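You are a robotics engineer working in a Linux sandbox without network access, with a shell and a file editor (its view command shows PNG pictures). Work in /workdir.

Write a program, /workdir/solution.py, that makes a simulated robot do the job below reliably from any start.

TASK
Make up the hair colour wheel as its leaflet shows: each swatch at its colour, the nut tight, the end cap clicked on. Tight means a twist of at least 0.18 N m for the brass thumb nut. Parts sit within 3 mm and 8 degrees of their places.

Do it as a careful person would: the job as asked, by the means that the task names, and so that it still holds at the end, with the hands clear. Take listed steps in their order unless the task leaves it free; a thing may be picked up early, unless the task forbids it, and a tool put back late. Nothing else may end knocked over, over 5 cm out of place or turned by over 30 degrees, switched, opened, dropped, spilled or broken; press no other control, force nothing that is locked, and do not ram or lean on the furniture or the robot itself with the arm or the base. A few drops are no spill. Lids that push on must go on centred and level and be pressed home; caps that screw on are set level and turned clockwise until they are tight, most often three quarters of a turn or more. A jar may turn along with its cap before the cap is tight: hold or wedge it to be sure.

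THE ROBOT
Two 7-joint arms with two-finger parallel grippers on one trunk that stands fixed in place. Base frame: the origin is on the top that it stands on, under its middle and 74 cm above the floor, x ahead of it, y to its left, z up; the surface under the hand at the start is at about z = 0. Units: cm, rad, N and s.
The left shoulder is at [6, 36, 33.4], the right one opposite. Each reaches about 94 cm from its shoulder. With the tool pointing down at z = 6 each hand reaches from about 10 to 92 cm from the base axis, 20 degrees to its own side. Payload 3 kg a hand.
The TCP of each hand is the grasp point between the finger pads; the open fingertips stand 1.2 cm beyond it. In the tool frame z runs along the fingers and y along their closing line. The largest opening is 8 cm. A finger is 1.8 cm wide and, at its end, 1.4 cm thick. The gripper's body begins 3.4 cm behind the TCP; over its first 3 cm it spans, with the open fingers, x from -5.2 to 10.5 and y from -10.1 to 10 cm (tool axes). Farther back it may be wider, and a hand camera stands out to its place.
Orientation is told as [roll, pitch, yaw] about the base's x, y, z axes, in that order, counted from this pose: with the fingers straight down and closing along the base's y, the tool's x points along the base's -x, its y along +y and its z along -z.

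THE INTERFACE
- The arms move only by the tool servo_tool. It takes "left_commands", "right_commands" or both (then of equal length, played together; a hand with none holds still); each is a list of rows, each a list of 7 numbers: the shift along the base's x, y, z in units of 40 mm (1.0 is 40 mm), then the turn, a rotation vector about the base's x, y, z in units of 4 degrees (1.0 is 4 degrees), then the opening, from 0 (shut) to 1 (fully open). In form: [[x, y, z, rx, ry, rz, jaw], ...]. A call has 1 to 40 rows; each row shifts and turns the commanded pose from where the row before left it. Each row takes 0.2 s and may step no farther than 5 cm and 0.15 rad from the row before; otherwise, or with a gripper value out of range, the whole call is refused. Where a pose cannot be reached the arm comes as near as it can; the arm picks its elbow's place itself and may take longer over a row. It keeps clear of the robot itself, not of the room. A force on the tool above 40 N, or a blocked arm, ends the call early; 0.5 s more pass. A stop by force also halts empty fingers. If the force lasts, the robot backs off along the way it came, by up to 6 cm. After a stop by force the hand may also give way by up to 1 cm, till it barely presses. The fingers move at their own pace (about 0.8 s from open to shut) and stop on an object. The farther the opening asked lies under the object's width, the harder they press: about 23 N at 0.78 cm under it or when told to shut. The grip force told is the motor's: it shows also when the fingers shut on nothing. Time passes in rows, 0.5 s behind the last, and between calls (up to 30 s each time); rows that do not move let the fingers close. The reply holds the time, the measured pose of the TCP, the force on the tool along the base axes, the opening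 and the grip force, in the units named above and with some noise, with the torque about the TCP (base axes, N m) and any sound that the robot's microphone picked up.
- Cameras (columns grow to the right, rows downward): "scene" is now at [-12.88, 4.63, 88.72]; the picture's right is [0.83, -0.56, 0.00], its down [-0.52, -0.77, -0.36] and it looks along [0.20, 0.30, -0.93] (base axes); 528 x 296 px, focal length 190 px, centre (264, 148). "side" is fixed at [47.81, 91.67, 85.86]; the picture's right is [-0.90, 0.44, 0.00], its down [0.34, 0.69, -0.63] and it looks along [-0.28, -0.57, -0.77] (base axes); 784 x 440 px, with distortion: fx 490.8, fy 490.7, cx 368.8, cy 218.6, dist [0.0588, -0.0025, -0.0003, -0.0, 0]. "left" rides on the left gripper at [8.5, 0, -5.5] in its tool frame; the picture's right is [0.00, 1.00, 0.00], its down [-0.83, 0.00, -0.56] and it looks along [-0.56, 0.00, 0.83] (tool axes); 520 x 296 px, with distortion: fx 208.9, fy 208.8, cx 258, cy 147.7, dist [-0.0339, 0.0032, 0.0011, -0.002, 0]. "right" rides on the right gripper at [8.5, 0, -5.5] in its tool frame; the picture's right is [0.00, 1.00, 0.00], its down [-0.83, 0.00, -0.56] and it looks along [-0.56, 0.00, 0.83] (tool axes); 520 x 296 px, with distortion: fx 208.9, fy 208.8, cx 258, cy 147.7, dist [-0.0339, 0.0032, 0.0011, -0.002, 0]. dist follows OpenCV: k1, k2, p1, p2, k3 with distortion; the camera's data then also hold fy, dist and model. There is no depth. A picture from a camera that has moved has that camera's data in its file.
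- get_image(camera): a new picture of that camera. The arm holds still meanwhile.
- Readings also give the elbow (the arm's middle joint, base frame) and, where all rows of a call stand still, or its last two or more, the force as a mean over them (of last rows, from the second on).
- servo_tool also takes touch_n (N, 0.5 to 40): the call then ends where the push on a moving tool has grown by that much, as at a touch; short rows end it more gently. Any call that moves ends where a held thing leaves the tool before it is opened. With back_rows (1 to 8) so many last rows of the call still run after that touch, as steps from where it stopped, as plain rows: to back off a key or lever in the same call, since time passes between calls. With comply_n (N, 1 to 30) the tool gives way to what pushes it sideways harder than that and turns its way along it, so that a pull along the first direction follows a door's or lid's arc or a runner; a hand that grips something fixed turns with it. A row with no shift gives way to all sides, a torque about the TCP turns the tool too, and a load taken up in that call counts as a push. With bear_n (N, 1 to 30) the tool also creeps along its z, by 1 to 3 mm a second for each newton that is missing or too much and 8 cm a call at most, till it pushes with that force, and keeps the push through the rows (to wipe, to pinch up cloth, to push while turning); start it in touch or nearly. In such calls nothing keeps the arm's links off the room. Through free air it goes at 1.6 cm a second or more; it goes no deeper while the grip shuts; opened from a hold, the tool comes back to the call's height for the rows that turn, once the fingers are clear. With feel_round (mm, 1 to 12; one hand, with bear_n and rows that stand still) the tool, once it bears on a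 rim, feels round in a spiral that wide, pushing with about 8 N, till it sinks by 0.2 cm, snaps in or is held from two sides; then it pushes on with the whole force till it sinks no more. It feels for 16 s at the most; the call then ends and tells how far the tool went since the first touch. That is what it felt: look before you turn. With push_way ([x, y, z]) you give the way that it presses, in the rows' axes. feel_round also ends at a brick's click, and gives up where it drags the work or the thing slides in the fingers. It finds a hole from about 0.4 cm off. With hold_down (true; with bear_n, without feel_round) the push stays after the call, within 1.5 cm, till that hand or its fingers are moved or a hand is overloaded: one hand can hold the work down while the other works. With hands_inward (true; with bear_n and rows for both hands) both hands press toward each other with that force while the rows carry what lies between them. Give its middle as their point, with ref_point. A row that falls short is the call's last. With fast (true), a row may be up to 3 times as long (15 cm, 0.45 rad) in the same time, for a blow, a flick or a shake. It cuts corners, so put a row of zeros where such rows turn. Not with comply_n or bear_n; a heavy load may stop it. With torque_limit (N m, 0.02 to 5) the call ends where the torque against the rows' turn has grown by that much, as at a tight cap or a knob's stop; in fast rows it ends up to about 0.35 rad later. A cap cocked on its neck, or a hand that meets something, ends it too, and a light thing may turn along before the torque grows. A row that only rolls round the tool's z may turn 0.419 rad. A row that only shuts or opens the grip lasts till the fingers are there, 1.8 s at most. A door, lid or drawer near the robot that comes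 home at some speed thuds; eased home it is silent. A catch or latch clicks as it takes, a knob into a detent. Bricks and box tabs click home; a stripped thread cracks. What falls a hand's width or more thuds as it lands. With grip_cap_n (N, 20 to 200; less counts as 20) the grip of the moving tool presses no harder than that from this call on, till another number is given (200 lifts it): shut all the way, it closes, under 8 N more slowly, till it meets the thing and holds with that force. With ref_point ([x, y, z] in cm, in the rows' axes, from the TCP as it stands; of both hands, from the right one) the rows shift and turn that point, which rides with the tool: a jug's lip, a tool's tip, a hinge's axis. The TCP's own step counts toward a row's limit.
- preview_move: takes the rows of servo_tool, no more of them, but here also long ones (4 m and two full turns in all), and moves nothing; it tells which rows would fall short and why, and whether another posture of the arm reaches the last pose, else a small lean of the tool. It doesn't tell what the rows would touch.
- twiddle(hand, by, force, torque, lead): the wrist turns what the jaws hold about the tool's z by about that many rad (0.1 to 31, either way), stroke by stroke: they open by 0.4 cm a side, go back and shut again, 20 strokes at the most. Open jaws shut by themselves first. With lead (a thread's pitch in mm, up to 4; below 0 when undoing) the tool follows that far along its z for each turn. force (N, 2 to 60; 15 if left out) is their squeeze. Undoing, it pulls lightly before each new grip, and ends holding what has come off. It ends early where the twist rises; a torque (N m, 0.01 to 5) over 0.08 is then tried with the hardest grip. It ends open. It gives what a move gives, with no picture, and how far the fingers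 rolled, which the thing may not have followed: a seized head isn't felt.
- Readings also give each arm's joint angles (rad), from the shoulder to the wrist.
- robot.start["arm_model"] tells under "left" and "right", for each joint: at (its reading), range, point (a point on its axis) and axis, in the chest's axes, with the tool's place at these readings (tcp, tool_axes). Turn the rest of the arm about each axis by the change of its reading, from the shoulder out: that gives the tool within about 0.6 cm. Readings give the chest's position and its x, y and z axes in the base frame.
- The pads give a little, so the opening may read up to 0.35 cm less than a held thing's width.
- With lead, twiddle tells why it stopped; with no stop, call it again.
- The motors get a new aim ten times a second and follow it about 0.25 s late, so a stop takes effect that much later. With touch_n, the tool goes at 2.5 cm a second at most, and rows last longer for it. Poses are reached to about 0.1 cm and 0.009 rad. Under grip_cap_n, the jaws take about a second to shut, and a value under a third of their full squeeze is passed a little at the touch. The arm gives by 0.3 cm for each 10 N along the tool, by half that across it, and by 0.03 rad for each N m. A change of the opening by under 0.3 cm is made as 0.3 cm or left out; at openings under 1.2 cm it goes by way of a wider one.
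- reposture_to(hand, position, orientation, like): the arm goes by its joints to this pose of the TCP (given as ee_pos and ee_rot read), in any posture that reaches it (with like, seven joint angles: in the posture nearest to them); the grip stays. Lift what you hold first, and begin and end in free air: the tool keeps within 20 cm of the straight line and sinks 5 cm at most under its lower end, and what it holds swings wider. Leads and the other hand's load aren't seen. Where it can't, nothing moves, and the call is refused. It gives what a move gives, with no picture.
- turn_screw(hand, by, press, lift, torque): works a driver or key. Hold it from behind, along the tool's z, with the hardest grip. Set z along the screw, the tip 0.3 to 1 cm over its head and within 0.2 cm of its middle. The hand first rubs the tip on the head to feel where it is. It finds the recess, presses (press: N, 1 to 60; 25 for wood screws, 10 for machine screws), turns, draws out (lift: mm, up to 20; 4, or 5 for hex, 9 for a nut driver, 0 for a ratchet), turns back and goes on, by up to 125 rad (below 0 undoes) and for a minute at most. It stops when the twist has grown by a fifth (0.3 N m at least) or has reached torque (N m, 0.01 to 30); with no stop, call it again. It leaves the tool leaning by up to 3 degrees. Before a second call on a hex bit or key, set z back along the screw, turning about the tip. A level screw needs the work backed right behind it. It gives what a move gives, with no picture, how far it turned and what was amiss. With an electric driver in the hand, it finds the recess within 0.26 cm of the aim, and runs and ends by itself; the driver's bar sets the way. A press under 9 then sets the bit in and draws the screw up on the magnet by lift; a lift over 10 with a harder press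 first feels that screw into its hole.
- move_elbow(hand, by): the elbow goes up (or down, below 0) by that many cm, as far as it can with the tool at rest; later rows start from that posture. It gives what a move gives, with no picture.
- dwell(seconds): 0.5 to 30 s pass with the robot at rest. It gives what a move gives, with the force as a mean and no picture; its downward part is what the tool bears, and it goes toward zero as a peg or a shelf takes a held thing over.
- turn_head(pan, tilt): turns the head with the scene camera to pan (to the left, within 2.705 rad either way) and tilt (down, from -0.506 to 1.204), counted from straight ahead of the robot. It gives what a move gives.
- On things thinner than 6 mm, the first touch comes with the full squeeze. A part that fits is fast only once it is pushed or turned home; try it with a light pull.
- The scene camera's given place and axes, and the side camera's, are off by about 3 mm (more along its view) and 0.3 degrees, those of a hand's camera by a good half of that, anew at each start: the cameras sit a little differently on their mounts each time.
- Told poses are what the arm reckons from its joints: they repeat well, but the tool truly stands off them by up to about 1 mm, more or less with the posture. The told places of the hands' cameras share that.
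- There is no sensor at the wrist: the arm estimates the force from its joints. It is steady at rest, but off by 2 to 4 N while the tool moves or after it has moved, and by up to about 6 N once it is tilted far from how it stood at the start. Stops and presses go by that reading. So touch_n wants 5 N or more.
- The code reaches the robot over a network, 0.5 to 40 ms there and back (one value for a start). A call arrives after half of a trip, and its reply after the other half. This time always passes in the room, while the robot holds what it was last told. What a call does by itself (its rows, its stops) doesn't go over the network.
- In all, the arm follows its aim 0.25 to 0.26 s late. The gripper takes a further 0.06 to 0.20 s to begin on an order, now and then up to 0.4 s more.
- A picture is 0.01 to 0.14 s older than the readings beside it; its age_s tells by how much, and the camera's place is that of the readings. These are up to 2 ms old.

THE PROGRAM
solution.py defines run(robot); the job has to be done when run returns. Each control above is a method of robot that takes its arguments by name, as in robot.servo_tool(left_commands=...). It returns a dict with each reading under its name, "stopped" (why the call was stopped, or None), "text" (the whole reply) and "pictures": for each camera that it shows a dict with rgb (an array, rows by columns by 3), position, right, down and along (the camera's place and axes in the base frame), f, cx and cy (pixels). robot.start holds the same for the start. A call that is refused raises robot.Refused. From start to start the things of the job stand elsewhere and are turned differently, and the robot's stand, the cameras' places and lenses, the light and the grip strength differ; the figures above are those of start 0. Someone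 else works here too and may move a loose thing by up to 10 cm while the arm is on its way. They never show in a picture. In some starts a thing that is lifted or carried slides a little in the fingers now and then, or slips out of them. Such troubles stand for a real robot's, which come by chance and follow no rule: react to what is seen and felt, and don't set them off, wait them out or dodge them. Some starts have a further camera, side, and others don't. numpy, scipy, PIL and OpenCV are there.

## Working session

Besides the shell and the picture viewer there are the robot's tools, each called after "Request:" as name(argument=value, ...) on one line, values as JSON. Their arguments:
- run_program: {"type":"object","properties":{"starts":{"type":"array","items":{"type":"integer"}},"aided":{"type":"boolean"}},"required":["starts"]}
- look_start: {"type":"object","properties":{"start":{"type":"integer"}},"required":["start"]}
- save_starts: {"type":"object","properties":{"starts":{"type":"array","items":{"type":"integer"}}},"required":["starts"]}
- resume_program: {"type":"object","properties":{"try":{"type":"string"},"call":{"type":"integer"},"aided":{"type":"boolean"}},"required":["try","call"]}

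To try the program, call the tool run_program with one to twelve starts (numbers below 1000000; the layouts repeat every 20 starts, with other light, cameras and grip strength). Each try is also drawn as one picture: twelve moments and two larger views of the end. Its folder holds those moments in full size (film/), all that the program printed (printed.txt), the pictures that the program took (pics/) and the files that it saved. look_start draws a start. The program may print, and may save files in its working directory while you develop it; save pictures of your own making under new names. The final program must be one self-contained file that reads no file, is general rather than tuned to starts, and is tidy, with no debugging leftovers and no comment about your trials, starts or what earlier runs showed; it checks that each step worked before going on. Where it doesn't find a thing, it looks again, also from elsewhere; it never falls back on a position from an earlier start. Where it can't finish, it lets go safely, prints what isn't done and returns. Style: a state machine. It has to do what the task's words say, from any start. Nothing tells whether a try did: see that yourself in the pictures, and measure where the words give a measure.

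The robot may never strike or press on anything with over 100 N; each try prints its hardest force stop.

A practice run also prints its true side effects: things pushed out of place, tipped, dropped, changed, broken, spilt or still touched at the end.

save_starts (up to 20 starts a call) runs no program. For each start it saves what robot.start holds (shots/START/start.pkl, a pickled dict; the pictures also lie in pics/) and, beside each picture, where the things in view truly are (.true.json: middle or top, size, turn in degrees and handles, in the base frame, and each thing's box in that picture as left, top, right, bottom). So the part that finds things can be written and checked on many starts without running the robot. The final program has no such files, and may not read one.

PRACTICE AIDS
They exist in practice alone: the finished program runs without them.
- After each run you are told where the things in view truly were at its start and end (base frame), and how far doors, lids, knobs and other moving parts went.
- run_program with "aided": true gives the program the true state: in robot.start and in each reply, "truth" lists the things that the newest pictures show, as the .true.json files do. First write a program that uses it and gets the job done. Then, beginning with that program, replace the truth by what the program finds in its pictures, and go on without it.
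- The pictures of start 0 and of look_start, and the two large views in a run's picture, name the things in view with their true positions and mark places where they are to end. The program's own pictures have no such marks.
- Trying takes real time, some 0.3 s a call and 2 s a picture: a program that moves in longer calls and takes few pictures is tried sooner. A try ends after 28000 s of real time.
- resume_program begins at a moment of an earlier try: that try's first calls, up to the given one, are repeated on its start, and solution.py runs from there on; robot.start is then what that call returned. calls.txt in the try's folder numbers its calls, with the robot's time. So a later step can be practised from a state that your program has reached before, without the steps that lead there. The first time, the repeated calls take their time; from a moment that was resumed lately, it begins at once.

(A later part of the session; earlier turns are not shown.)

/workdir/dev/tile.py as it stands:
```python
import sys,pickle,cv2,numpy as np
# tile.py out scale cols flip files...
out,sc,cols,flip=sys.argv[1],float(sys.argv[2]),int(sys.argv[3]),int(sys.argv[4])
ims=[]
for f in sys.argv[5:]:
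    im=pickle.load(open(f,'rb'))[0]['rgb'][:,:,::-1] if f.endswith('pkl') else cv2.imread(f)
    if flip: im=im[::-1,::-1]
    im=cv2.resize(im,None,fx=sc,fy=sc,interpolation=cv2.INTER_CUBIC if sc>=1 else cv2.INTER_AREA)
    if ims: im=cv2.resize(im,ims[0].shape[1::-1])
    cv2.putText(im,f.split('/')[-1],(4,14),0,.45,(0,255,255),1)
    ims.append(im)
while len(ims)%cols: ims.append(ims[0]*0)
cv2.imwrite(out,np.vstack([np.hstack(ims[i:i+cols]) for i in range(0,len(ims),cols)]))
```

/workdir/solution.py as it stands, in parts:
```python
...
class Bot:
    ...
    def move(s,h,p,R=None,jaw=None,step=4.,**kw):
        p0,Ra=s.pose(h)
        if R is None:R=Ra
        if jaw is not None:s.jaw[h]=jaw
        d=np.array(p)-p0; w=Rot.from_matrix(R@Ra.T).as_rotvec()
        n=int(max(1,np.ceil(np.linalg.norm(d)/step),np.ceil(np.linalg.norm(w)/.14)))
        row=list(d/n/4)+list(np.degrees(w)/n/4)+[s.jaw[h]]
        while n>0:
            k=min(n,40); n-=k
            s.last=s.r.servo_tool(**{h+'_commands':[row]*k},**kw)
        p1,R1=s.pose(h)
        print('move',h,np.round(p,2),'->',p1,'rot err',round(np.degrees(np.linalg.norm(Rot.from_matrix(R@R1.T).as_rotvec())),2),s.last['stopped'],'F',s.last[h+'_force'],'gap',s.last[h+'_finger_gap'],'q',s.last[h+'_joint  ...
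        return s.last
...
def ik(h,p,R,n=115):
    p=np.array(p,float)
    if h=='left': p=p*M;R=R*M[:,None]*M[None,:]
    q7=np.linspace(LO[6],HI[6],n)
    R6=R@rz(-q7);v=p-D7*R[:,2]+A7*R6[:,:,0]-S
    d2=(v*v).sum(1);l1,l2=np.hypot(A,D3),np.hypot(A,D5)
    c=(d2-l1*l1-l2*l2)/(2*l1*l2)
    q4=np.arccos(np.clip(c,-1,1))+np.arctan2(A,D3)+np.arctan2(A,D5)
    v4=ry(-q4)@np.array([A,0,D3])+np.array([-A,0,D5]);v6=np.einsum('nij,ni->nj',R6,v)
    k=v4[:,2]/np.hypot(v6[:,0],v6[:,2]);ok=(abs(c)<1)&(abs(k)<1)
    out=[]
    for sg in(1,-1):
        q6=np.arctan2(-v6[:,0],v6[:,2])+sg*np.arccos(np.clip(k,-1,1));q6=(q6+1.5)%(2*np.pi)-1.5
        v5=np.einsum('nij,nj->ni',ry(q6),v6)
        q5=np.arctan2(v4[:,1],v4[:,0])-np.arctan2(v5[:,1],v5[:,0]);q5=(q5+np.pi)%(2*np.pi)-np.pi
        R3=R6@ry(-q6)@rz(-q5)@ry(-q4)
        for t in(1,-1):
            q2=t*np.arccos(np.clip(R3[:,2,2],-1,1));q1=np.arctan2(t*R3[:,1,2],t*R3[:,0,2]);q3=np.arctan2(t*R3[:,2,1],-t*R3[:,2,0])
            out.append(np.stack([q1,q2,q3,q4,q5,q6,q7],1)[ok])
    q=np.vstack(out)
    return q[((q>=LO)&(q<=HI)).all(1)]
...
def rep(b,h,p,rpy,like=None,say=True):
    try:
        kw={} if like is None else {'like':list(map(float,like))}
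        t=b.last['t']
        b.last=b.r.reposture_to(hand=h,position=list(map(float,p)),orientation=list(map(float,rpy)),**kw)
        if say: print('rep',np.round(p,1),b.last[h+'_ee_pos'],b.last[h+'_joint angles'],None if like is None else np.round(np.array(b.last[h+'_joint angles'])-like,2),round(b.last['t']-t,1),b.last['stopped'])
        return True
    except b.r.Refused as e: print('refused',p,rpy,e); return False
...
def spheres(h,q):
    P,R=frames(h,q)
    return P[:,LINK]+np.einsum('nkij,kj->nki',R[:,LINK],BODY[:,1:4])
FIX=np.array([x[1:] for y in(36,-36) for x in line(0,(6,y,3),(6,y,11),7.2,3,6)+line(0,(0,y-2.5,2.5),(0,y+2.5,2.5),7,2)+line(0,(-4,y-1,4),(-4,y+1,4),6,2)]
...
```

```bash
mkdir -p /workdir/src; cd /workdir/src; cat > 10_motion.py <<'E'
# --------------------------------------------------------------------------------------
# Arm geometry
# --------------------------------------------------------------------------------------

HANDS = ("left", "right")
UP = np.array([0.0, 0.0, 1.0])
TOOL_DOWN = np.diag([-1.0, 1.0, -1.0])
MIRROR = np.array([1.0, -1.0, 1.0])         # the left arm moves as the right one's mirror image
SHOULDER = np.array([6.0, -36.0, 33.4])
ELBOW_OFFSET, UPPER_ARM, FOREARM, WRIST_OFFSET, WRIST_TO_TCP = 8.25, 31.6, 38.4, 8.8, 20.7
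JOINT_LOW = np.array([-2.862, -1.727, -2.862, 0.105, -2.862, -0.575, -3.647])
JOINT_HIGH = np.array([2.862, 1.727, 2.862, 3.036, 2.862, 3.124, 2.076])
PARKED = np.array([-1.7, 0.0, 0.0, 1.9, 0.0, 1.24, -0.1])


def other(hand):
    return HANDS[1 - HANDS.index(hand)]


def wrap(angle):
    return (angle + np.pi) % (2 * np.pi) - np.pi


def heading(yaw):
    return np.array([np.cos(yaw), np.sin(yaw), 0.0])


def plane_turn(angle, i, j):
    """Rotation matrices that turn axis i toward axis j."""
    angle = np.asarray(angle, float)
    out = np.zeros(angle.shape + (3, 3))
    out[..., 3 - i - j, 3 - i - j] = 1
    out[..., i, i] = out[..., j, j] = np.cos(angle)
    out[..., j, i] = np.sin(angle)
    out[..., i, j] = -np.sin(angle)
    return out


def rot_y(angle):
    return plane_turn(angle, 2, 0)


def rot_z(angle):
    return plane_turn(angle, 0, 1)


def tool_axes(yaw, lean=0.0):
    """Fingers down, camera looking toward yaw; a positive lean lifts the camera over the TCP."""
    return rot_z(yaw) @ rot_y(lean) @ TOOL_DOWN


def link_frames(hand, q):
    """Origins (n, 7, 3) and axes (n, 7, 3, 3) of the links; the last link's frame is the tool's."""
    q = np.atleast_2d(q)
    axes, turned = [], np.eye(3)
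    for joint in range(7):
        turned = turned @ (rot_y if joint % 2 else rot_z)(q[:, joint])
        axes.append(turned)
    shoulder = np.broadcast_to(SHOULDER, (len(q), 3))
    elbow = shoulder + axes[2] @ np.array([ELBOW_OFFSET, 0, UPPER_ARM])
    wrist = elbow + axes[3] @ np.array([-ELBOW_OFFSET, 0, FOREARM])
    tcp = wrist + axes[5] @ np.array([-WRIST_OFFSET, 0, WRIST_TO_TCP])
    origins = np.stack([shoulder, shoulder, elbow, elbow, wrist, wrist, tcp], 1)
    axes = np.stack(axes, 1)
    if hand == "left":
        return origins * MIRROR, axes * np.outer(MIRROR, MIRROR)
    return origins, axes


def tool_pose(hand, q):
    origins, axes = link_frames(hand, q)
    return origins[0, -1], axes[0, -1]


def postures(hand, place, axes, count=130):
    """All joint angles that put the tool at a pose, sampled over the last joint."""
    if hand == "left":
        place, axes = place * MIRROR, axes * np.outer(MIRROR, MIRROR)
    q7 = np.linspace(JOINT_LOW[6], JOINT_HIGH[6], count)
    axes6 = axes @ rot_z(-q7)
    reach = place - WRIST_TO_TCP * axes[:, 2] + WRIST_OFFSET * axes6[:, :, 0] - SHOULDER
    upper, fore = np.hypot(ELBOW_OFFSET, UPPER_ARM), np.hypot(ELBOW_OFFSET, FOREARM)
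    bend = ((reach ** 2).sum(1) - upper ** 2 - fore ** 2) / (2 * upper * fore)
    q4 = (np.arccos(np.clip(bend, -1, 1))
          + np.arctan2(ELBOW_OFFSET, UPPER_ARM) + np.arctan2(ELBOW_OFFSET, FOREARM))
    reach4 = rot_y(-q4) @ np.array([ELBOW_OFFSET, 0, UPPER_ARM]) + [-ELBOW_OFFSET, 0, FOREARM]
    reach6 = np.einsum("nij,ni->nj", axes6, reach)
    swing = reach4[:, 2] / np.hypot(reach6[:, 0], reach6[:, 2])
    valid = (abs(bend) < 1) & (abs(swing) < 1)
    found = []
    for wrist_sign in (1, -1):
        q6 = np.arctan2(-reach6[:, 0], reach6[:, 2]) + wrist_sign * np.arccos(np.clip(swing, -1, 1))
        q6 = wrap(q6 - 1.5) + 1.5
        reach5 = np.einsum("nij,nj->ni", rot_y(q6), reach6)
        q5 = wrap(-np.arctan2(reach5[:, 1], reach5[:, 0]) + np.arctan2(reach4[:, 1], reach4[:, 0]))
        axes3 = axes6 @ rot_y(-q6) @ rot_z(-q5) @ rot_y(-q4)
        for sign in (1, -1):
            q1 = np.arctan2(sign * axes3[:, 1, 2], sign * axes3[:, 0, 2])
            q2 = sign * np.arccos(np.clip(axes3[:, 2, 2], -1, 1))
            q3 = np.arctan2(sign * axes3[:, 2, 1], -sign * axes3[:, 2, 0])
            found.append(np.stack([q1, q2, q3, q4, q5, q6, q7], 1)[valid])
    q = np.vstack(found)
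    return q[((q > JOINT_LOW) & (q < JOINT_HIGH)).all(1)]


def follow(hand, q, place, axes):
    """Carries postures to a nearby pose with the least joint motion; also tells which arrive."""
    q = np.array(q, float)
    for step in range(9):
        origins, links = link_frames(hand, q)
        shift = (place - origins[:, -1]) / 30
        turn = Rotation.from_matrix(axes @ links[:, -1].transpose(0, 2, 1)).as_rotvec()
        miss = np.hstack([shift, turn])
        size = np.linalg.norm(miss, axis=1, keepdims=True)
        if size.max() < 1e-3 or step == 8:
            break
        hinges = np.stack([links[:, j, :, 2 - j % 2] for j in range(7)], 1)
        if hand == "left":
            hinges = hinges * np.array([-1, 1, -1, 1, -1, 1, -1])[:, None]
        jacobian = np.concatenate([np.cross(hinges, origins[:, -1:] - origins) / 30, hinges], 2)
        normal = jacobian.transpose(0, 2, 1) @ jacobian + 1e-4 * np.eye(6)
        miss *= np.minimum(1, 0.15 / (size + 1e-9))
        q += (jacobian @ np.linalg.solve(normal, miss[..., None]))[..., 0]
    return q, size[:, 0] < 3e-3


# --------------------------------------------------------------------------------------
# Keeping clear: the robot as spheres (link, x, y, z, radius), the room as simple solids
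# --------------------------------------------------------------------------------------

def beads(link, start, end, radius, count=2):
    return [(link, *point, radius) for point in np.linspace(start, end, count)]


BODY = np.array(
    beads(0, (0, 0, -17), (0, -2, -8), 6.3) + beads(0, (0, -1, 0), (0, -7.5, 0), 6.0)
    + beads(1, (0, 3, 0), (0, 7.5, 0), 6.0) + beads(1, (0, 3, 7), (0, 0, 17), 5.9, 3)
    + beads(2, (-8.2, 0, -11), (-7, 1, -6), 5.6) + beads(2, (0, 2, 0), (0, 6, 0), 5.5)
    + beads(3, (0, -2, 0), (0, -6, 0), 5.8) + beads(3, (-7, -1, 6), (-8.2, 0, 11), 5.6)
    + beads(4, (0, 0, -22), (0, 3, -18), 5.5) + beads(4, (0, 6, -13), (0, 8, -6), 3.9)
    + beads(4, (0, 4.5, 0), (0, 8, 0), 4.8) + beads(5, (0, 0, 0), (-4, 0, 0), 5.4)
    + beads(5, (-8.8, 0, -3.5), (-8.8, 0, 1), 4.6) + beads(6, (0, 0, -15.5), (0, 0, -12.5), 4.8)
    + beads(6, (0, -6.5, -12.5), (0, 6.5, -12.5), 2.2) + beads(6, (0, -7.8, -9), (0, 7.8, -9), 2.6, 5)
    + beads(6, (0, -8, -5.6), (0, 8, -5.6), 2.2, 6) + beads(6, (-4.1, 0, -5.7), (-4.1, 0, -7.5), 1.6)
    + beads(6, (5, 0, -8), (5, 0, -8), 1.2, 1) + beads(6, (9.2, 0, -6.3), (9.2, 0, -6.3), 1.9, 1)
    + beads(6, (0, -3, -2), (0, 3, -2), 1.2) + beads(6, (0, -2, 0), (0, 2, 0), 1.0))
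LINK, RADIUS = BODY[:, 0].astype(int), BODY[:, 4]
MOVING, HAND_LINK = LINK >= 2, LINK == 6
FINGERS = HAND_LINK & (BODY[:, 3] > -3)
FIXED = np.array(
    [bead for y in (36, -36) for bead in
     beads(0, (6, y, 1), (6, y, 1), 11.0, 1) + beads(0, (6, y, 7), (6, y, 12), 9.9)
     + beads(0, (-3, y - 1, 3), (-3, y + 1, 3), 9.5)]
    + beads(0, (0, 0, 1), (0, 0, 5), 6.2) + beads(0, (0, 0, 10), (-10, 0, 11), 4.6, 4)
    + beads(0, (-0.5, 0, 14), (-11, 0, 78), 3.6, 14) + beads(0, (-11, 0, 88), (-11, 0, 88), 11, 1))[:, 1:]
NEAR, FAR = np.nonzero((LINK[:, None] <= 1) & (LINK >= 4) | (LINK[:, None] == 2) & (LINK >= 5))
LOAD = np.array([[0, 0, 0.5], [4, 0, 0.5], [-4, 0, 0.5], [0, 4, 0.5], [0, -4, 0.5]])
LEAFLET_WIDTH, LEAFLET_DEPTH, LEAFLET_HEIGHT = 42.0, 19.3, 26.5


def body_spheres(hand, q):
    origins, axes = link_frames(hand, q)
    centres = origins[:, LINK] + np.einsum("nkij,kj->nki", axes[:, LINK], BODY[:, 1:4])
    return centres, origins[:, -1], axes[:, -1]


def sphere_gaps(centres, radii, others, other_radii):
    """For each posture, the least gap between its spheres and some standing spheres."""
    gaps = cdist(centres.reshape(-1, 3), others) - other_radii
    return (gaps.min(1).reshape(centres.shape[:2]) - radii).min(1)


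class Room:
    """What the arms must keep clear of, as far as it is known."""

    def __init__(self):
        self.leaflet = None     # (middle of its front edge, yaw toward its back, half width)
        self.post = None
        self.rng = np.random.default_rng(0)

    def leaflet_gap(self, points):
        if self.leaflet is None:
            return np.maximum(points[..., 2] - LEAFLET_HEIGHT, 40 - points[..., 0])
        foot, yaw, half_width = self.leaflet
        local = (points - foot) @ rot_z(yaw)
        slope = np.arctan2(LEAFLET_DEPTH, LEAFLET_HEIGHT)
        face = np.maximum(local[..., 2] * np.sin(slope) - local[..., 0] * np.cos(slope),
                          local[..., 2] - LEAFLET_HEIGHT)
        side = abs(local[..., 1]) - half_width
        return np.hypot(np.maximum(face, 0), np.maximum(side, 0)) + np.minimum(np.maximum(face, side), 0)

    def slack(self, hand, q, other_q, travelling=False):
        """By how many cm each posture keeps its margins; below zero it does not."""
        q = np.atleast_2d(q)
        centres, tcp, axes = body_spheres(hand, q)
        moving, radii = centres[:, MOVING], RADIUS[MOVING]
        bottom = centres[..., 2] - RADIUS
        gaps = [
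            (np.linalg.norm(centres[:, NEAR] - centres[:, FAR], axis=2)
             - RADIUS[NEAR] - RADIUS[FAR]).min(1) - 1.6,
            sphere_gaps(moving, radii, FIXED[:, :3], FIXED[:, 3]),
            sphere_gaps(moving, radii, body_spheres(other(hand), other_q)[0][0], RADIUS) - 2.2,
            (self.leaflet_gap(moving) - radii).min(1),
            bottom[:, MOVING & ~HAND_LINK].min(1) - 7,
            2 * (bottom[:, HAND_LINK & ~FINGERS].min(1) - 2),
            (72 - moving[..., 0] - radii).min(1),
            (moving[..., 0] - radii + 50).min(1),
            25 * np.minimum(q - JOINT_LOW, JOINT_HIGH - q).min(1),
        ]
        if travelling:
            load = tcp[:, None] + np.einsum("nij,kj->nki", axes, LOAD)
            lowest = np.concatenate([load - 1.5 * UP, moving - radii[:, None] * UP], 1)
            gaps += [lowest[..., 2].min(1) - 2.5, self.leaflet_gap(load).min(1) - 1.5,
                     sphere_gaps(load, -1.0, FIXED[:, :3], FIXED[:, 3]),
                     8 * (0.0 - axes[:, 2, 2])]
            if self.post is not None:
                aside = np.linalg.norm(lowest[..., :2] - self.post[:2], axis=2) - 6
                gaps.append(np.maximum(aside, lowest[..., 2] - 7.5).min(1))
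        return np.min(gaps, 0)

    def stances(self, hand, poses, other_q):
        """Postures at the first pose from which the tool can pass through all, with their slack."""
        q = postures(hand, *poses[-1])
        slack = self.slack(hand, q, other_q) if len(q) else np.zeros(0)
        for pose in poses[-2::-1]:
            q, slack = q[slack > 0], slack[slack > 0]
            if not len(q):
                break
            moved, arrived = follow(hand, q, *pose)
            smooth = arrived & (abs(moved - q).max(1) < 0.9)
            q, slack = moved, np.where(smooth, np.minimum(slack, self.slack(hand, moved, other_q)), -1)
        return q[slack > 0], slack[slack > 0]

    def route(self, hand, start, goal, other_q):
        """Joint-space waypoints from start to goal, joined by clear straight moves, or None."""
        ends = np.array([start, goal])
        end_slack = self.slack(hand, ends, other_q, True)

        def clear(a, b):
            steps = np.linspace(a, b, int(abs(b - a).max() / 0.04) + 2)
            away = abs(steps[:, None] - ends).max(2)
            needed = np.minimum(2.0, (end_slack - 0.3 + 2.0 * away).min(1))
            return all((self.slack(hand, steps[k::4], other_q, True) > needed[k::4]).all()
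                       for k in (2, 0, 1, 3) if k < len(steps))

        if clear(start, goal):
            return [goal]
        middle = ends.mean(0)
        for spread in (0.2, 0.4, 0.7):
            vias = middle + self.rng.normal(0, spread, (300, 7))
            vias = vias[self.slack(hand, vias, other_q, True) > 2.5]
            length = np.linalg.norm(vias - start, axis=1) + np.linalg.norm(vias - goal, axis=1)
            tilt = link_frames(hand, vias)[1][:, -1, 2, 2]
            for via in vias[np.argsort(length + 2 * tilt)[:25]]:
                if clear(start, via) and clear(via, goal):
                    return [via, goal]
        return self.grow_route(ends, clear)

    def grow_route(self, ends, clear):
        """Grows a random tree from either end till they meet, then cuts the corners."""
        trees = [[[ends[0]]], [[ends[1]]]]

        def extend(tree, target, stride):
            branch = min(tree, key=lambda path: np.linalg.norm(path[-1] - target))
            step = target - branch[-1]
            node = branch[-1] + step * min(1, stride / (np.linalg.norm(step) + 1e-9))
            if not clear(branch[-1], node):
                return None
            tree.append(branch + [node])
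            return node

        for attempt in range(1200):
            side = attempt % 2
            target = ends[0] + (ends[1] - ends[0]) * self.rng.random() + self.rng.normal(0, 1, 7)
            node = extend(trees[side], target, self.rng.uniform(0.3, 1.2))
            if node is None:
                continue
            if extend(trees[1 - side], node, 99) is not None:
                path, short = trees[0][-1] + trees[1][-1][::-1][1:], [0]
                while short[-1] < len(path) - 1:
                    short.append(next(k for k in range(len(path) - 1, short[-1], -1)
                                      if k == short[-1] + 1 or clear(path[short[-1]], path[k])))
                return [path[k] for k in short[1:]]
            extend(trees[1 - side], node, 0.6)
        return None


# --------------------------------------------------------------------------------------
# Driving the arms
# --------------------------------------------------------------------------------------

class Setback(Exception):
    """A step did not go as meant; the state machine decides what to try next."""


class Arms:
    """The robot's calls in cm and rotation matrices, with the newest readings."""

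    def __init__(self, robot, room):
        self.robot, self.room = robot, room
        self.reading = robot.start
        self.jaw = {hand: self.gap(hand) for hand in HANDS}

    def call(self, control, **arguments):
        try:
            self.reading = getattr(self.robot, control)(**arguments)
        except self.robot.Refused as refusal:
            raise Setback(f"{control} was refused: {refusal}") from None
        return self.reading

    def place(self, hand):
        return np.array(self.reading[f"{hand}_ee_pos"], float)

    def axes(self, hand):
        return Rotation.from_euler("xyz", self.reading[f"{hand}_ee_rot"]).as_matrix() @ TOOL_DOWN

    def joints(self, hand):
        return np.array(self.reading[f"{hand}_joint angles"], float)

    def gap(self, hand):
        return float(self.reading[f"{hand}_finger_gap"])

    def force(self, hand):
        return np.array(self.reading[f"{hand}_force"], float)

    def rows(self, hand, shift, turn=(0, 0, 0), stride=2.0):
        count = int(np.ceil(max(np.linalg.norm(shift) / stride, np.linalg.norm(turn) / 0.12, 1e-6)))
        count = min(count, 40)
        row = np.concatenate([np.divide(shift, 4 * count), np.degrees(turn) / (4 * count),
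                              [np.clip(self.jaw[hand] / 8, 0, 1)]])
        return {f"{hand}_commands": [row.tolist()] * count}

    def rows_to(self, hand, place, axes=None, stride=2.0):
        turn = np.zeros(3) if axes is None else Rotation.from_matrix(axes @ self.axes(hand).T).as_rotvec()
        return self.rows(hand, place - self.place(hand), turn, stride)

    def can_slide(self, hand, place, axes=None):
        reply = self.robot.preview_move(**self.rows_to(hand, place, axes, 1.0))
        return "fall short" not in reply["text"]

    def slide(self, hand, place, axes=None, stride=2.0, **options):
        """Moves the tool along a straight line; tells whether it ran without a stop."""
        return not self.call("servo_tool", **self.rows_to(hand, place, axes, stride), **options)["stopped"]

    def set_jaw(self, hand, width, **options):
        self.jaw[hand] = width
        self.call("servo_tool", **self.rows(hand, np.zeros(3)), **options)

    def travel(self, hand, goal):
        """Takes the arm through free air to a posture."""
        start = self.joints(hand)
        route = self.room.route(hand, start, goal, self.joints(other(hand)))
        if route is None:
            raise Setback(f"no clear way for the {hand} arm")
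        for waypoint in route:
            self.swing(hand, start, waypoint)
            start = waypoint

    def swing(self, hand, start, goal):
        """One straight joint move, split where the tool would stray far from its chord."""
        path = link_frames(hand, np.linspace(start, goal, 21))[0][:, -1]
        stray = np.linalg.norm(path - np.linspace(path[0], path[-1], 21), axis=1).max()
        if stray > 14 or path[:, 2].min() < path[[0, -1], 2].min() - 3:
            self.swing(hand, start, (start + goal) / 2)
            self.swing(hand, (start + goal) / 2, goal)
            return
        place, axes = tool_pose(hand, goal)
        angles = Rotation.from_matrix(axes @ TOOL_DOWN).as_euler("xyz")
        reply = self.call("reposture_to", hand=hand, position=place.tolist(),
                          orientation=angles.tolist(), like=goal.tolist())
        if reply["stopped"] or np.linalg.norm(self.place(hand) - place) > 1.5:
            raise Setback(f"the {hand} arm was stopped on its way: {reply['stopped']}")

    def park(self, hand):
        if abs(self.joints(hand) - PARKED).max() > 0.3:
            self.travel(hand, PARKED)

    def effort(self, hand, q, slack, start=None):
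        """Ranks postures: roomy, near the present one, and with the elbow and wrist unstrained."""
        start = self.joints(hand) if start is None else start
        strain = abs(q[:, 4]) + abs(q[:, 1]) + 0.5 * abs(q[:, 2]) + 0.3 * abs(q[:, 0])
        return 0.25 * np.linalg.norm(q - start, axis=1) + 0.5 * strain - np.minimum(slack, 3.5)

    def go(self, hand, poses):
        """Brings the tool to the first pose, in a posture from which the others can be reached."""
        q, slack = self.room.stances(hand, poses, self.joints(other(hand)))
        if not len(q):
            raise Setback(f"the {hand} arm has no posture for this")
        self.travel(hand, q[np.argmin(self.effort(hand, q, slack))])
E
cat > 00_head.py <<'E'
"""Makes up the hair colour wheel as its leaflet shows."""

import cv2
import numpy as np
from scipy import ndimage
from scipy.spatial.distance import cdist
from scipy.spatial.transform import Rotation

E
cat > ../dev/log.py <<'E'

import pickle, time
class Spy:
    """dev only: logs calls and saves pictures"""
    def __init__(s,r): s._r=r; s.start=r.start; s.Refused=r.Refused; s.n=0; s.last=r.start; s.tag=''
    def __getattr__(s,name):
        def f(**kw):
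            s.n+=1
            try: r=getattr(s._r,name)(**kw)
            except s.Refused as e: print(f'  #{s.n} {name} REFUSED {e}'); raise
            h=kw.get('hand') or ('left' if 'left_commands' in kw else 'right')
            if name=='get_image':
                pickle.dump((r['pictures'][kw['camera']],{k:v for k,v in s.last.items() if k not in('pictures','arm_model')}|{'truth':r.get('truth'),'tag':s.tag,'hand':kw['camera']}),open(f'p{s.n:04d}.pkl','wb')); print(f'  #{s.n} pic {kw["camera"]} {s.tag}')
            elif name=='preview_move':
                if 'short' in r['text']: print(f'  #{s.n} preview',r['text'])
            else:
                s.last=r
                ex=[l for l in r['text'].split('\n') if not l.startswith(('left_','right_','t:','chest','head','left joints','right joints'))]
                o={k:(round(v,2) if isinstance(v,float) else v) for k,v in kw.items() if not k.endswith('commands') and k not in('hand','position','orientation','like')}
                dq=f" dq {np.abs(np.array(r[h+'_joint angles'])-kw['like']).max():.2f}" if 'like' in kw else ''
                print(f"  #{s.n} t{r['t']} {name[:5]} {h[0]} {o or ''} p{r[h+'_ee_pos']} r{r[h+'_ee_rot']} F{r[h+'_force']} T{r[h+'_ft_torque']} g{r[h+'_finger_gap']} q{np.round(r[h+'_joint angles'],1).tolist()}{dq} {' | '.join(ex)}".replace(', ',','))
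            return r
        return f
E
cat > ../dev/mk.sh <<'E'
#!/bin/bash
cd /workdir; (cat src/[0-9]*.py; cat dev/log.py; cat) > solution.py; cat src/[0-9]*.py > dev/sol.py
E
cat > ../dev/phys.py <<'E'
import json
NAMES='black brown red orange gold white grey blue green purple'.split()
def setup(robot):
    robot=Spy(robot);room=Room();A=Arms(robot,room)
    T={t['name']:t for t in robot.start['truth']} if isinstance(robot.start.get('truth'),list) else None
    return robot,room,A,T
def leaf(room,c,yaw):
    a=np.radians(yaw+90);room.leaflet=(np.array([*c[:2],0])-9.65*heading(a),a,21)
def truth(A,robot,h,name):
    r=robot.get_image(camera=h)
    for t in r['truth']:
        if name in t['name']: print('   TRUE',t['name'],t['centre'],t['yaw'],t['tilt'],t['foot_top_z'])
def settle(A,h,p,R):
    for k in range(3):
        A.slide(h,p,R)
        if np.abs(A.place(h)-p).max()<.025:break
E
cd ..; (cat dev/phys.py; cat <<'E'
def run(robot):
    robot,room,A,T=setup(robot)
    W=T['colour wheel base'];c=np.array([*W['centre'][:2],0]);room.post=c;L=T['wheel leaflet'];leaf(room,L['centre'],L['yaw'])
    h='left';A.park('right')
    def pick(p,R,w):
        A.go(h,[(p+6*UP,R),(p,R)]);A.set_jaw(h,w);robot.get_image(camera=h);A.slide(h,p,R,touch_n=8);A.set_jaw(h,0);robot.get_image(camera=h);A.slide(h,p+6*UP,R)
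    # table touch
    R=tool_axes(0);p=np.array([12,0,0])+[28,18,3]
    p=np.array([40.,-23,3])
    t=T['spacer sleeve'];p=np.array([*t['centre'][:2],1.9]);R=tool_axes(-1.2)
    A.go(h,[(p+[3,3,6],R),(p+[3,3,0],R)]);A.set_jaw(h,0);A.slide(h,p+[3,3,-.2],R);A.slide(h,p+[3,3,-1.8],R,stride=.1,touch_n=6);A.slide(h,p+[3,3,6],R)
    pick(p,R,4)
    A.go(h,[(c+12*UP,R),(c+4*UP,R)]);robot.get_image(camera=h)
    settle(A,h,c+9.8*UP,R);robot.get_image(camera=h)
    A.slide(h,c+3.7*UP,R,stride=.2,touch_n=6);truth(A,robot,h,'');
    A.set_jaw(h,3.2);A.slide(h,c+12*UP,R);truth(A,robot,h,'sleeve')
    for n,(dx,dy,flip) in {'orange':(0,0,1),'white':(.1,0,1),'blue':(0,.15,0),'brown':(-.2,0,1)}.items():
        t=T[n+' hair swatch'];a=np.radians(t['yaw']+90);p=np.array([*t['centre'][:2],1.9])-1.8*heading(a)
        pick(p,tool_axes(a+flip*np.pi),3.5)
        b=np.radians(W['yaw']+90-36*NAMES.index(n));R=tool_axes(b+flip*np.pi);w=c+(5.8+dx)*heading(b)+dy*heading(b+np.pi/2)+3.5*UP
        A.go(h,[(w+8*UP,R),(w,R)]);robot.get_image(camera=h);A.slide(h,w+2*UP,R);settle(A,h,w+1*UP,R)
        A.slide(h,w-.2*UP,R,stride=.1,touch_n=8);robot.get_image(camera=h)
        A.set_jaw(h,2.1);A.slide(h,w+8*UP,R);truth(A,robot,h,n);truth(A,robot,h,'base')
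E
) | dev/mk.sh; cd dev; python3 -c "
from sol import *
import time
r=Room();r.leaflet=(np.array([50.,0,0]),0,21)
for h,p in(('left',[30,10,2]),('right',[22,-36,2])):
  p=np.array(p,float);t=time.time();q,s=r.stances(h,[(p+6*UP,tool_axes(3)),(p,tool_axes(3))],PARKED);print(len(q),s.max(),time.time()-t,tool_pose(h,q[0])[0])
  t=time.time();print(r.route(h,PARKED,q[s.argmax()],PARKED),time.time()-t)
print(tool_pose('left',PARKED))
import pickle
res=[]
for f in('006','007'):
    out,qr=pickle.load(open(f'/workdir/runs/{f}_start10/reach.pkl','rb'))
    for p,y,t in out[::2]:
        pt,y=y if isinstance(y,tuple) else (0,y)
        q=postures('left',np.array(p),tool_axes(y,pt))
        if len(q): res.append(('every row' in t or 'another posture' in t,r.slack('left',q,np.array(qr)).max()))
ok,c=np.array(res).T
for lo,hi in((-9,-2),(-2,-1),(-1,-.5),(-.5,0),(0,.2),(.2,.5),(.5,1),(1,1.5),(1.5,2),(2,9)):
    k=(c>=lo)&(c<hi);print(f'  {lo}:{ok[k].sum():.0f}/{k.sum()}',end='')
"
```

```text
112 6.8000000000000345 0.01376199722290039 [29.99891227  9.99985055  7.99469866]
[array([ 2.20941817, -1.25663073, -1.72768655,  2.72310753, -1.58165053,
        1.22096062, -1.51523349])] 0.0044324398040771484
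Traceback (most recent call last):
  File "<string>", line 6, in <module>
    p=np.array(p,float);t=time.time();q,s=r.stances(h,[(p+6*UP,tool_axes(3)),(p,tool_axes(3))],PARKED);print(len(q),s.max(),time.time()-t,tool_pose(h,q[0])[0])
                                                                                                                    ~~~~~^^
    return umr_maximum(a, axis, None, out, keepdims, initial, where)
ValueError: zero-size array to reduction operation maximum which has no identity
```

```bash
cd /workdir/dev; cat > t.py <<'E'
from sol import *
import time,pickle
r=Room();r.leaflet=(np.array([50.,0,0]),0,21)
for z in(2,3,8):
  q=postures('left',np.array([22,36,z]),tool_axes(3.1));s=r.slack('left',q,PARKED);print(z,len(q),s.max(),q[s.argmax()].round(2))
print(tool_pose('left',PARKED)[0])
res=[]
for f in('006','007'):
    out,qr=pickle.load(open(f'/workdir/runs/{f}_start10/reach.pkl','rb'))
    for p,y,t in out:
        pt,y=y if isinstance(y,tuple) else (0,y)
        if abs(p[1])<20 and np.hypot(*p[:2])<17: continue
        q=postures('left',np.array(p),tool_axes(y,pt))
        if len(q): res.append(('every row' in t or 'another posture' in t,r.slack('left',q,np.array(qr)).max(),p[1]>0))
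ok,c,own=np.array(res).T
for o in(1,0):
  for lo,hi in((-9,-2),(-2,-1),(-1,-.5),(-.5,0),(0,.2),(.2,.5),(.5,1),(1,1.5),(1.5,2),(2,9)):
    k=(c>=lo)&(c<hi)&(own==o);print(f'  {lo}:{ok[k].sum():.0f}/{k.sum()}',end='')
  print()
E
python3 t.py
```

```text
2 69 0.4253288543396567 [-0.84  0.29  0.38  2.98 -2.36  0.15 -1.3 ]
3 60 0.4988944609137227 [-0.33  0.23  0.04  2.92 -2.62  0.02 -0.85]
8 74 -2.055986570224855 [ 1.07  0.06 -1.21  2.93 -2.86 -0.2  -0.45]
[-1.22663245 91.62051478 39.70669795]
  -9:8/1135  -2:36/471  -1:42/234  -0.5:71/223  0:50/87  0.2:84/135  0.5:182/205  1:193/200  1.5:107/107  2:461/462
  -9:9/470  -2:14/164  -1:15/87  -0.5:9/74  0:5/22  0.2:19/35  0.5:44/63  1:47/55  1.5:36/40  2:113/115
```

Request:
run_program(starts=[8], aided=true)

```text
start 8: the program crashed; ended at 51 s after 36 calls; force stops 0; side effects: none; picture: runs/008_start8/film.png
truly, at the start (base frame, cm): colour wheel base middle [27.0, -7.5, 3.6], turned -89.0 degrees; black hair swatch middle [21.2, -24.8, 0.8], turned -97.0 degrees; brown hair swatch middle [39.7, 9.3, 0.8], turned 74.0 degrees; red hair swatch middle [42.5, -27.9, 0.8], turned -108.0 degrees; orange hair swatch middle [26.0, 9.1, 0.8], turned 97.0 degrees; gold hair swatch middle [23.9, -37.5, 0.8], turned -125.0 degrees; white hair swatch middle [31.1, 29.9, 0.8], turned -34.0 degrees; grey hair swatch middle [2.4, -14.0, 0.8], turned 47.0 degrees; blue hair swatch middle [17.0, 18.3, 0.8], turned -118.0 degrees; green hair swatch middle [46.6, 19.4, 0.8], turned 139.0 degrees; purple hair swatch middle [32.1, -30.6, 0.8], turned 141.0 degrees; spacer sleeve middle [31.7, 16.3, 0.8], turned -106.0 degrees; clamp disc middle [51.9, -41.4, 0.8], turned -118.0 degrees; brass thumb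 nut middle [31.1, -40.9, 0.7], turned -157.0 degrees; pink end cap middle [21.2, 32.4, 0.9], turned 60.0 degrees; wheel leaflet middle [59.5, -8.7, 13.3], turned -90.0 degrees
truly, at the end (base frame, cm): colour wheel base middle [27.0, -7.5, 3.6], turned -89.0 degrees; black hair swatch middle [21.2, -24.8, 0.8], turned -97.0 degrees; brown hair swatch middle [39.7, 9.3, 0.8], turned 74.0 degrees; red hair swatch middle [42.5, -27.9, 0.8], turned -108.0 degrees; orange hair swatch middle [32.4, -10.3, 2.9], turned -133.0 degrees; gold hair swatch middle [23.9, -37.5, 0.8], turned -125.0 degrees; white hair swatch middle [31.1, 29.9, 0.8], turned -34.0 degrees; grey hair swatch middle [2.4, -14.0, 0.8], turned 47.0 degrees; blue hair swatch middle [17.0, 18.3, 0.8], turned -118.0 degrees; green hair swatch middle [46.6, 19.4, 0.8], turned 139.0 degrees; purple hair swatch middle [32.1, -30.6, 0.8], turned 141.0 degrees; spacer sleeve middle [27.0, -7.5, 2.4], turned -105.0 degrees; clamp disc middle [51.9, -41.4, 0.8], turned -118.0 degrees; brass thumb nut middle [31.1, -40.9, 0.7], turned -157.0 degrees; pink end cap middle [21.2, 32.4, 0.9], turned 60.0 degrees; wheel leaflet middle [59.5, -8.7, 13.3], turned -90.0 degrees
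0.23,0.08] g3.2 q[1.1,0.4,0.0,2.4,-0.0,0.3,-0.0] 
  #25 t35.3 servo l  p[26.96,-7.45,12.0] r[0.0,0.002,-1.201] F[1.8,-1.4,-0.2] T[0.29,0.17,-0.12] g3.2 q[1.1,0.2,0.1,2.5,-0.0,0.5,-0.1] 
  #26 pic left 
   TRUE spacer sleeve [27.0, -7.5, 2.4] -105.0 0 [1.6, 3.2]
  #27 t37.0 repos l  p[30.75,-1.26,16.35] r[-0.136,-0.072,-0.217] F[1.7,-1.5,0.3] T[0.01,0.36,0.01] g3.2 q[1.0,-0.0,-0.0,2.7,0.1,0.4,0.6] dq 0.02 
  #28 t38.3 repos l  p[27.8,9.36,7.89] r[-0.002,0.0,0.122] F[0.2,-1.9,1.0] T[0.24,0.01,0.09] g3.2 q[0.9,0.1,-0.1,2.9,0.0,0.2,1.0] dq 0.06 
  #29 t39.5 servo l  p[27.8,9.34,7.88] r[-0.002,0.0,0.122] F[-0.4,-1.8,0.9] T[0.25,0.01,0.12] g3.52 q[0.9,0.1,-0.1,2.9,0.0,0.2,1.0] 
  #30 pic left 
  #31 t42.4 servo l {'touch_n': 8} p[27.83,9.3,1.98] r[-0.002,0.002,0.122] F[1.7,-0.4,0.5] T[-0.07,0.26,0.14] g3.52 q[0.9,0.3,0.0,2.8,0.1,0.0,0.9] 
  #32 t43.5 servo l  p[27.83,9.3,1.99] r[-0.002,0.0,0.122] F[1.8,-0.6,0.7] T[-0.06,0.27,0.14] g1.44 q[0.9,0.3,0.0,2.8,0.1,0.0,1.0] 
  #33 pic left 
  #34 t44.7 servo l  p[27.74,9.4,7.83] r[0.005,0.0,0.122] F[1.2,-2.3,0.3] T[0.03,0.18,-0.07] g1.44 q[0.9,0.1,-0.0,2.9,-0.0,0.2,1.0] 
  #35 t48.6 repos l  p[36.92,-2.95,18.86] r[0.0,0.073,-2.299] F[0.3,-1.3,-0.7] T[-0.02,0.16,-0.02] g1.44 q[0.6,0.1,0.3,2.4,-0.2,0.7,-1.3] dq 0.04 
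  #36 t51.2 repos l  p[30.63,-9.0,13.51] r[0.0,0.026,2.337] F[1.2,-0.6,0.3] T[-0.03,0.26,0.05] g0.0 q[0.4,0.3,0.6,2.4,-0.3,0.6,-2.6] dq 0.83 heard: thud | stopped (left hand): the held thing left the tool; the commanded pose is now the measured one
Traceback (most recent call last):
  File "solution.py", line 457, in run
    A.go(h,[(w+8*UP,R),(w,R)]);robot.get_image(camera=h);A.slide(h,w+2*UP,R);settle(A,h,w+1*UP,R)
    ~~~~^^^^^^^^^^^^^^^^^^^^^^
  File "solution.py", line 397, in go
    self.travel(hand, q[np.argmin(self.effort(hand, q, slack))])
    ~~~~~~~~~~~^^^^^^^^^^^^^^^^^^^^^^^^^^^^^^^^^^^^^^^^^^^^^^^^^
  File "solution.py", line 364, in travel
    self.swing(hand, start, waypoint)
    ~~~~~~~~~~^^^^^^^^^^^^^^^^^^^^^^^
  File "solution.py", line 380, in swing
    raise Setback(f"the {hand} arm was stopped on its way: {reply['stopped']}")
<run_path>.Setback: the left arm was stopped on its way: stopped (left hand): the held thing left the tool; the commanded pose is now the measured one
```

```bash
cd /workdir; cut -c1-250 $(ls -d runs/* | tail -1)/printed.txt | sed 's/ q\[[^]]*\]//; s/ T\[[^]]*\]//' | grep -v "TRUE.*swatch.*0.8\]" | head -90
```

```text
  #1 t2.2 repos r  p[42.97,-69.5,36.89] r[0.016,0.004,-0.792] F[0.5,0.1,-0.3] g8.0 dq 0.04 
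  #2 t4.3 repos r  p[-1.32,-91.57,39.71] r[-0.002,-0.002,-1.601] F[1.2,-0.1,0.9] g8.0 dq 0.26 
  #3 t6.4 repos l  p[34.71,19.29,7.85] r[0.0,-0.004,-1.205] F[1.2,-0.5,1.5] g8.0 dq 0.23 
  #4 t7.7 servo l  p[34.72,19.29,7.84] r[0.0,-0.003,-1.196] F[0.8,-0.6,1.1] g0.0 
  #5 t9.0 servo l  p[34.7,19.27,1.77] r[0.002,0.005,-1.204] F[0.9,-1.6,1.4] g0.0 
  #6 t11.2 servo l {'touch_n': 6} p[34.71,19.34,1.25] r[0.002,0.005,-1.204] F[-0.1,-0.6,1.8] g0.0 stopped in row 8 (left hand): the force on the tool changed by as much as was asked; the commanded 
  #7 t12.7 servo l  p[34.66,19.33,7.89] r[0.0,-0.004,-1.203] F[2.2,-0.8,0.7] g0.0 
  #8 t13.6 repos l  p[31.71,16.28,7.92] r[0.002,-0.002,-1.204] F[1.2,-0.9,0.9] g0.0 dq 0.03 
  #9 t14.8 servo l  p[31.72,16.28,7.9] r[0.002,-0.002,-1.204] F[1.1,-1.0,0.9] g4.0 
  #10 pic left 
  #11 t17.7 servo l {'touch_n': 8} p[31.74,16.34,1.9] r[0.002,-0.002,-1.195] F[1.2,0.0,0.3] g4.0 
  #12 t18.8 servo l  p[31.73,16.34,1.89] r[0.002,0.0,-1.195] F[1.3,0.1,0.3] g2.12 
  #13 pic left 
  #14 t20.1 servo l  p[31.7,16.33,7.92] r[-0.005,-0.002,-1.196] F[0.1,-1.7,1.5] g2.08 
  #15 t21.7 repos l  p[28.9,4.2,11.88] r[-0.049,-0.031,-1.051] F[1.0,-1.4,1.2] g2.08 dq 0.31 
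  #16 t23.5 repos l  p[27.03,-7.53,12.02] r[-0.002,-0.005,-1.2] F[0.0,0.3,-0.3] g2.08 dq 0.01 
  #17 pic left 
  #18 t24.5 servo l  p[27.0,-7.44,9.75] r[0.0,0.004,-1.201] F[0.2,-0.4,1.3] g2.08 
  #19 t25.2 servo l  p[27.02,-7.54,9.85] r[0.0,0.004,-1.201] F[0.8,-0.5,1.6] g2.08 
  #20 t25.9 servo l  p[26.92,-7.46,9.75] r[-0.002,-0.005,-1.201] F[1.2,-0.5,1.6] g2.08 
  #21 pic left 
  #22 t32.9 servo l {'touch_n': 6} p[26.99,-7.52,3.83] r[0.0,0.002,-1.201] F[1.3,-0.9,1.3] g2.08 stopped in row 31 (left hand): the force on the tool changed by as much as was asked; the commanded p
  #23 pic left 
   TRUE colour wheel base [27.0, -7.5, 3.6] -89.0 0 [0.0, 7.2]
   TRUE spacer sleeve [26.9, -7.5, 2.8] -106.0 0 [2.0, 3.6]
   TRUE clamp disc [51.9, -41.4, 0.8] -118.0 0 [0.0, 1.6]
   TRUE brass thumb nut [31.1, -40.9, 0.7] -157.0 0 [0.0, 1.4]
   TRUE pink end cap [21.2, 32.4, 0.9] 60.0 0 [0.0, 1.7]
   TRUE wheel leaflet [59.5, -8.7, 13.3] -90.0 0 [0.0, 26.5]
  #24 t33.8 servo l  p[26.98,-7.52,3.83] r[0.0,0.002,-1.201] F[1.3,-1.5,0.7] g3.2 
  #25 t35.3 servo l  p[26.96,-7.45,12.0] r[0.0,0.002,-1.201] F[1.8,-1.4,-0.2] g3.2 
  #26 pic left 
   TRUE spacer sleeve [27.0, -7.5, 2.4] -105.0 0 [1.6, 3.2]
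  #27 t37.0 repos l  p[30.75,-1.26,16.35] r[-0.136,-0.072,-0.217] F[1.7,-1.5,0.3] g3.2 dq 0.02 
  #28 t38.3 repos l  p[27.8,9.36,7.89] r[-0.002,0.0,0.122] F[0.2,-1.9,1.0] g3.2 dq 0.06 
  #29 t39.5 servo l  p[27.8,9.34,7.88] r[-0.002,0.0,0.122] F[-0.4,-1.8,0.9] g3.52 
  #30 pic left 
  #31 t42.4 servo l {'touch_n': 8} p[27.83,9.3,1.98] r[-0.002,0.002,0.122] F[1.7,-0.4,0.5] g3.52 
  #32 t43.5 servo l  p[27.83,9.3,1.99] r[-0.002,0.0,0.122] F[1.8,-0.6,0.7] g1.44 
  #33 pic left 
  #34 t44.7 servo l  p[27.74,9.4,7.83] r[0.005,0.0,0.122] F[1.2,-2.3,0.3] g1.44 
  #35 t48.6 repos l  p[36.92,-2.95,18.86] r[0.0,0.073,-2.299] F[0.3,-1.3,-0.7] g1.44 dq 0.04 
  #36 t51.2 repos l  p[30.63,-9.0,13.51] r[0.0,0.026,2.337] F[1.2,-0.6,0.3] g0.0 dq 0.83 heard: thud | stopped (left hand): the held thing left the tool; the commanded pose is now the measured one
Traceback (most recent call last):
  File "solution.py", line 457, in run
    A.go(h,[(w+8*UP,R),(w,R)]);robot.get_image(camera=h);A.slide(h,w+2*UP,R);settle(A,h,w+1*UP,R)
    ~~~~^^^^^^^^^^^^^^^^^^^^^^
  File "solution.py", line 397, in go
    self.travel(hand,)
    ~~~~~~~~~~~^^^^^^^^^^^^^^^^^^^^^^^^^^^^^^^^^^^^^^^^^^^^^^^^^
  File "solution.py", line 364, in travel
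    self.swing(hand, start, waypoint)
    ~~~~~~~~~~^^^^^^^^^^^^^^^^^^^^^^^
  File "solution.py", line 380, in swing
    raise Setback(f"the {hand} arm was stopped on its way: {reply['stopped']}")
<run_path>.Setback: the left arm was stopped on its way: stopped (left hand): the held thing left the tool; the commanded pose is now the measured one
```

```bash
cd /workdir; R=runs/008_start8; python3 dev/tile.py dev/a.png 1.1 3 1 $R/p00{10,13,17,21,30,33}.pkl; ls $R/film; cat $R/calls.txt | tail -3
```

```text
00_0s.png
01_6s.png
02_13s.png
03_13s.png
04_19s.png
05_24s.png
06_33s.png
07_38s.png
08_44s.png
09_44s.png
10_49s.png
11_51s.png
34 44.7 s servo_tool
35 48.6 s reposture_to
36 51.2 s reposture_to
```

View /workdir/dev/a.png

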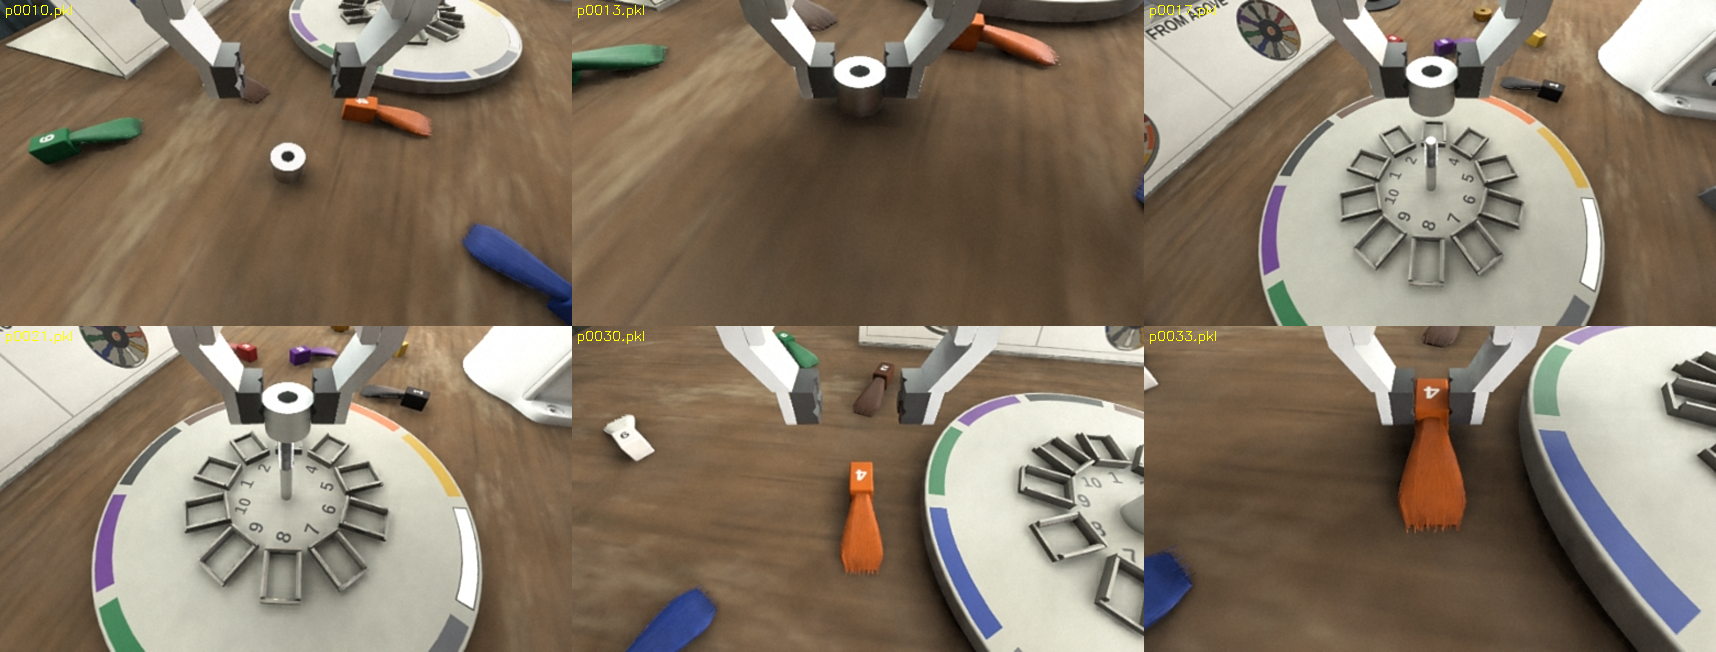

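```bash
cd /workdir; cat > dev/show.sh <<'E'
#!/bin/bash
# show.sh rundir  : compact log
sed 's/ q\[[^]]*\]//; s/; the commanded pose is now the measured one//; s/the force on the tool changed by as much as was asked/TOUCH/; s/ (left hand)//; s/ (right hand)//' $1/printed.txt
E
chmod +x dev/show.sh; (cat dev/phys.py; cat <<'E'
def run(robot):
    robot,room,A,T=setup(robot)
    W=T['colour wheel base'];c=np.array([*W['centre'][:2],0]);room.post=c;L=T['wheel leaflet'];leaf(room,L['centre'],L['yaw'])
    h='left';A.park('right')
    def pick(p,R,w):
        A.go(h,[(p+6*UP,R),(p,R)]);A.set_jaw(h,w);A.slide(h,p,R,touch_n=8);A.set_jaw(h,0);robot.get_image(camera=h);A.slide(h,p+6*UP,R)
    for n,(dx,dy,flip) in {'orange':(0,0,1),'white':(.15,0,1),'blue':(0,.15,0),'brown':(-.15,0,1),'black':(0,.25,1),'purple':(.25,0,1),'red':(-.25,0,1)}.items():
      try:
        t=T[n+' hair swatch'];a=np.radians(t['yaw']+90);p=np.array([*t['centre'][:2],1.8])-1.8*heading(a)
        pick(p,tool_axes(a+flip*np.pi),3.5)
        b=np.radians(W['yaw']+90-36*NAMES.index(n));R=tool_axes(b+flip*np.pi);w=c+(5.8+dx)*heading(b)+dy*heading(b+np.pi/2)+3.4*UP
        A.go(h,[(w+8*UP,R),(w,R)]);robot.get_image(camera=h);A.slide(h,w+1*UP,R)
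        print('>> aim',n,w.round(2),dx,dy)
        A.slide(h,w-.2*UP,R,stride=.1,touch_n=8);print('>> at',A.place(h)-w,A.reading['stopped'] is not None);robot.get_image(camera=h)
        A.set_jaw(h,2.1);A.slide(h,w+8*UP,R)
        r=robot.get_image(camera=h)
        for t in r['truth']:
            if n in t['name']: print('>> TRUE',((np.array(t['centre'])-c)@rot_z(b)).round(2),round(np.degrees(wrap(np.radians(t['yaw']+90)-b))),t['tilt'],t['foot_top_z'])
            if 'base' in t['name']:print('>> base',t['centre'],t['yaw'])
      except Setback as e: print('>> ',n,e)
    raise SystemExit
E
) | dev/mk.sh; sed -i '$d' solution.py
```

```text
(no output)
```

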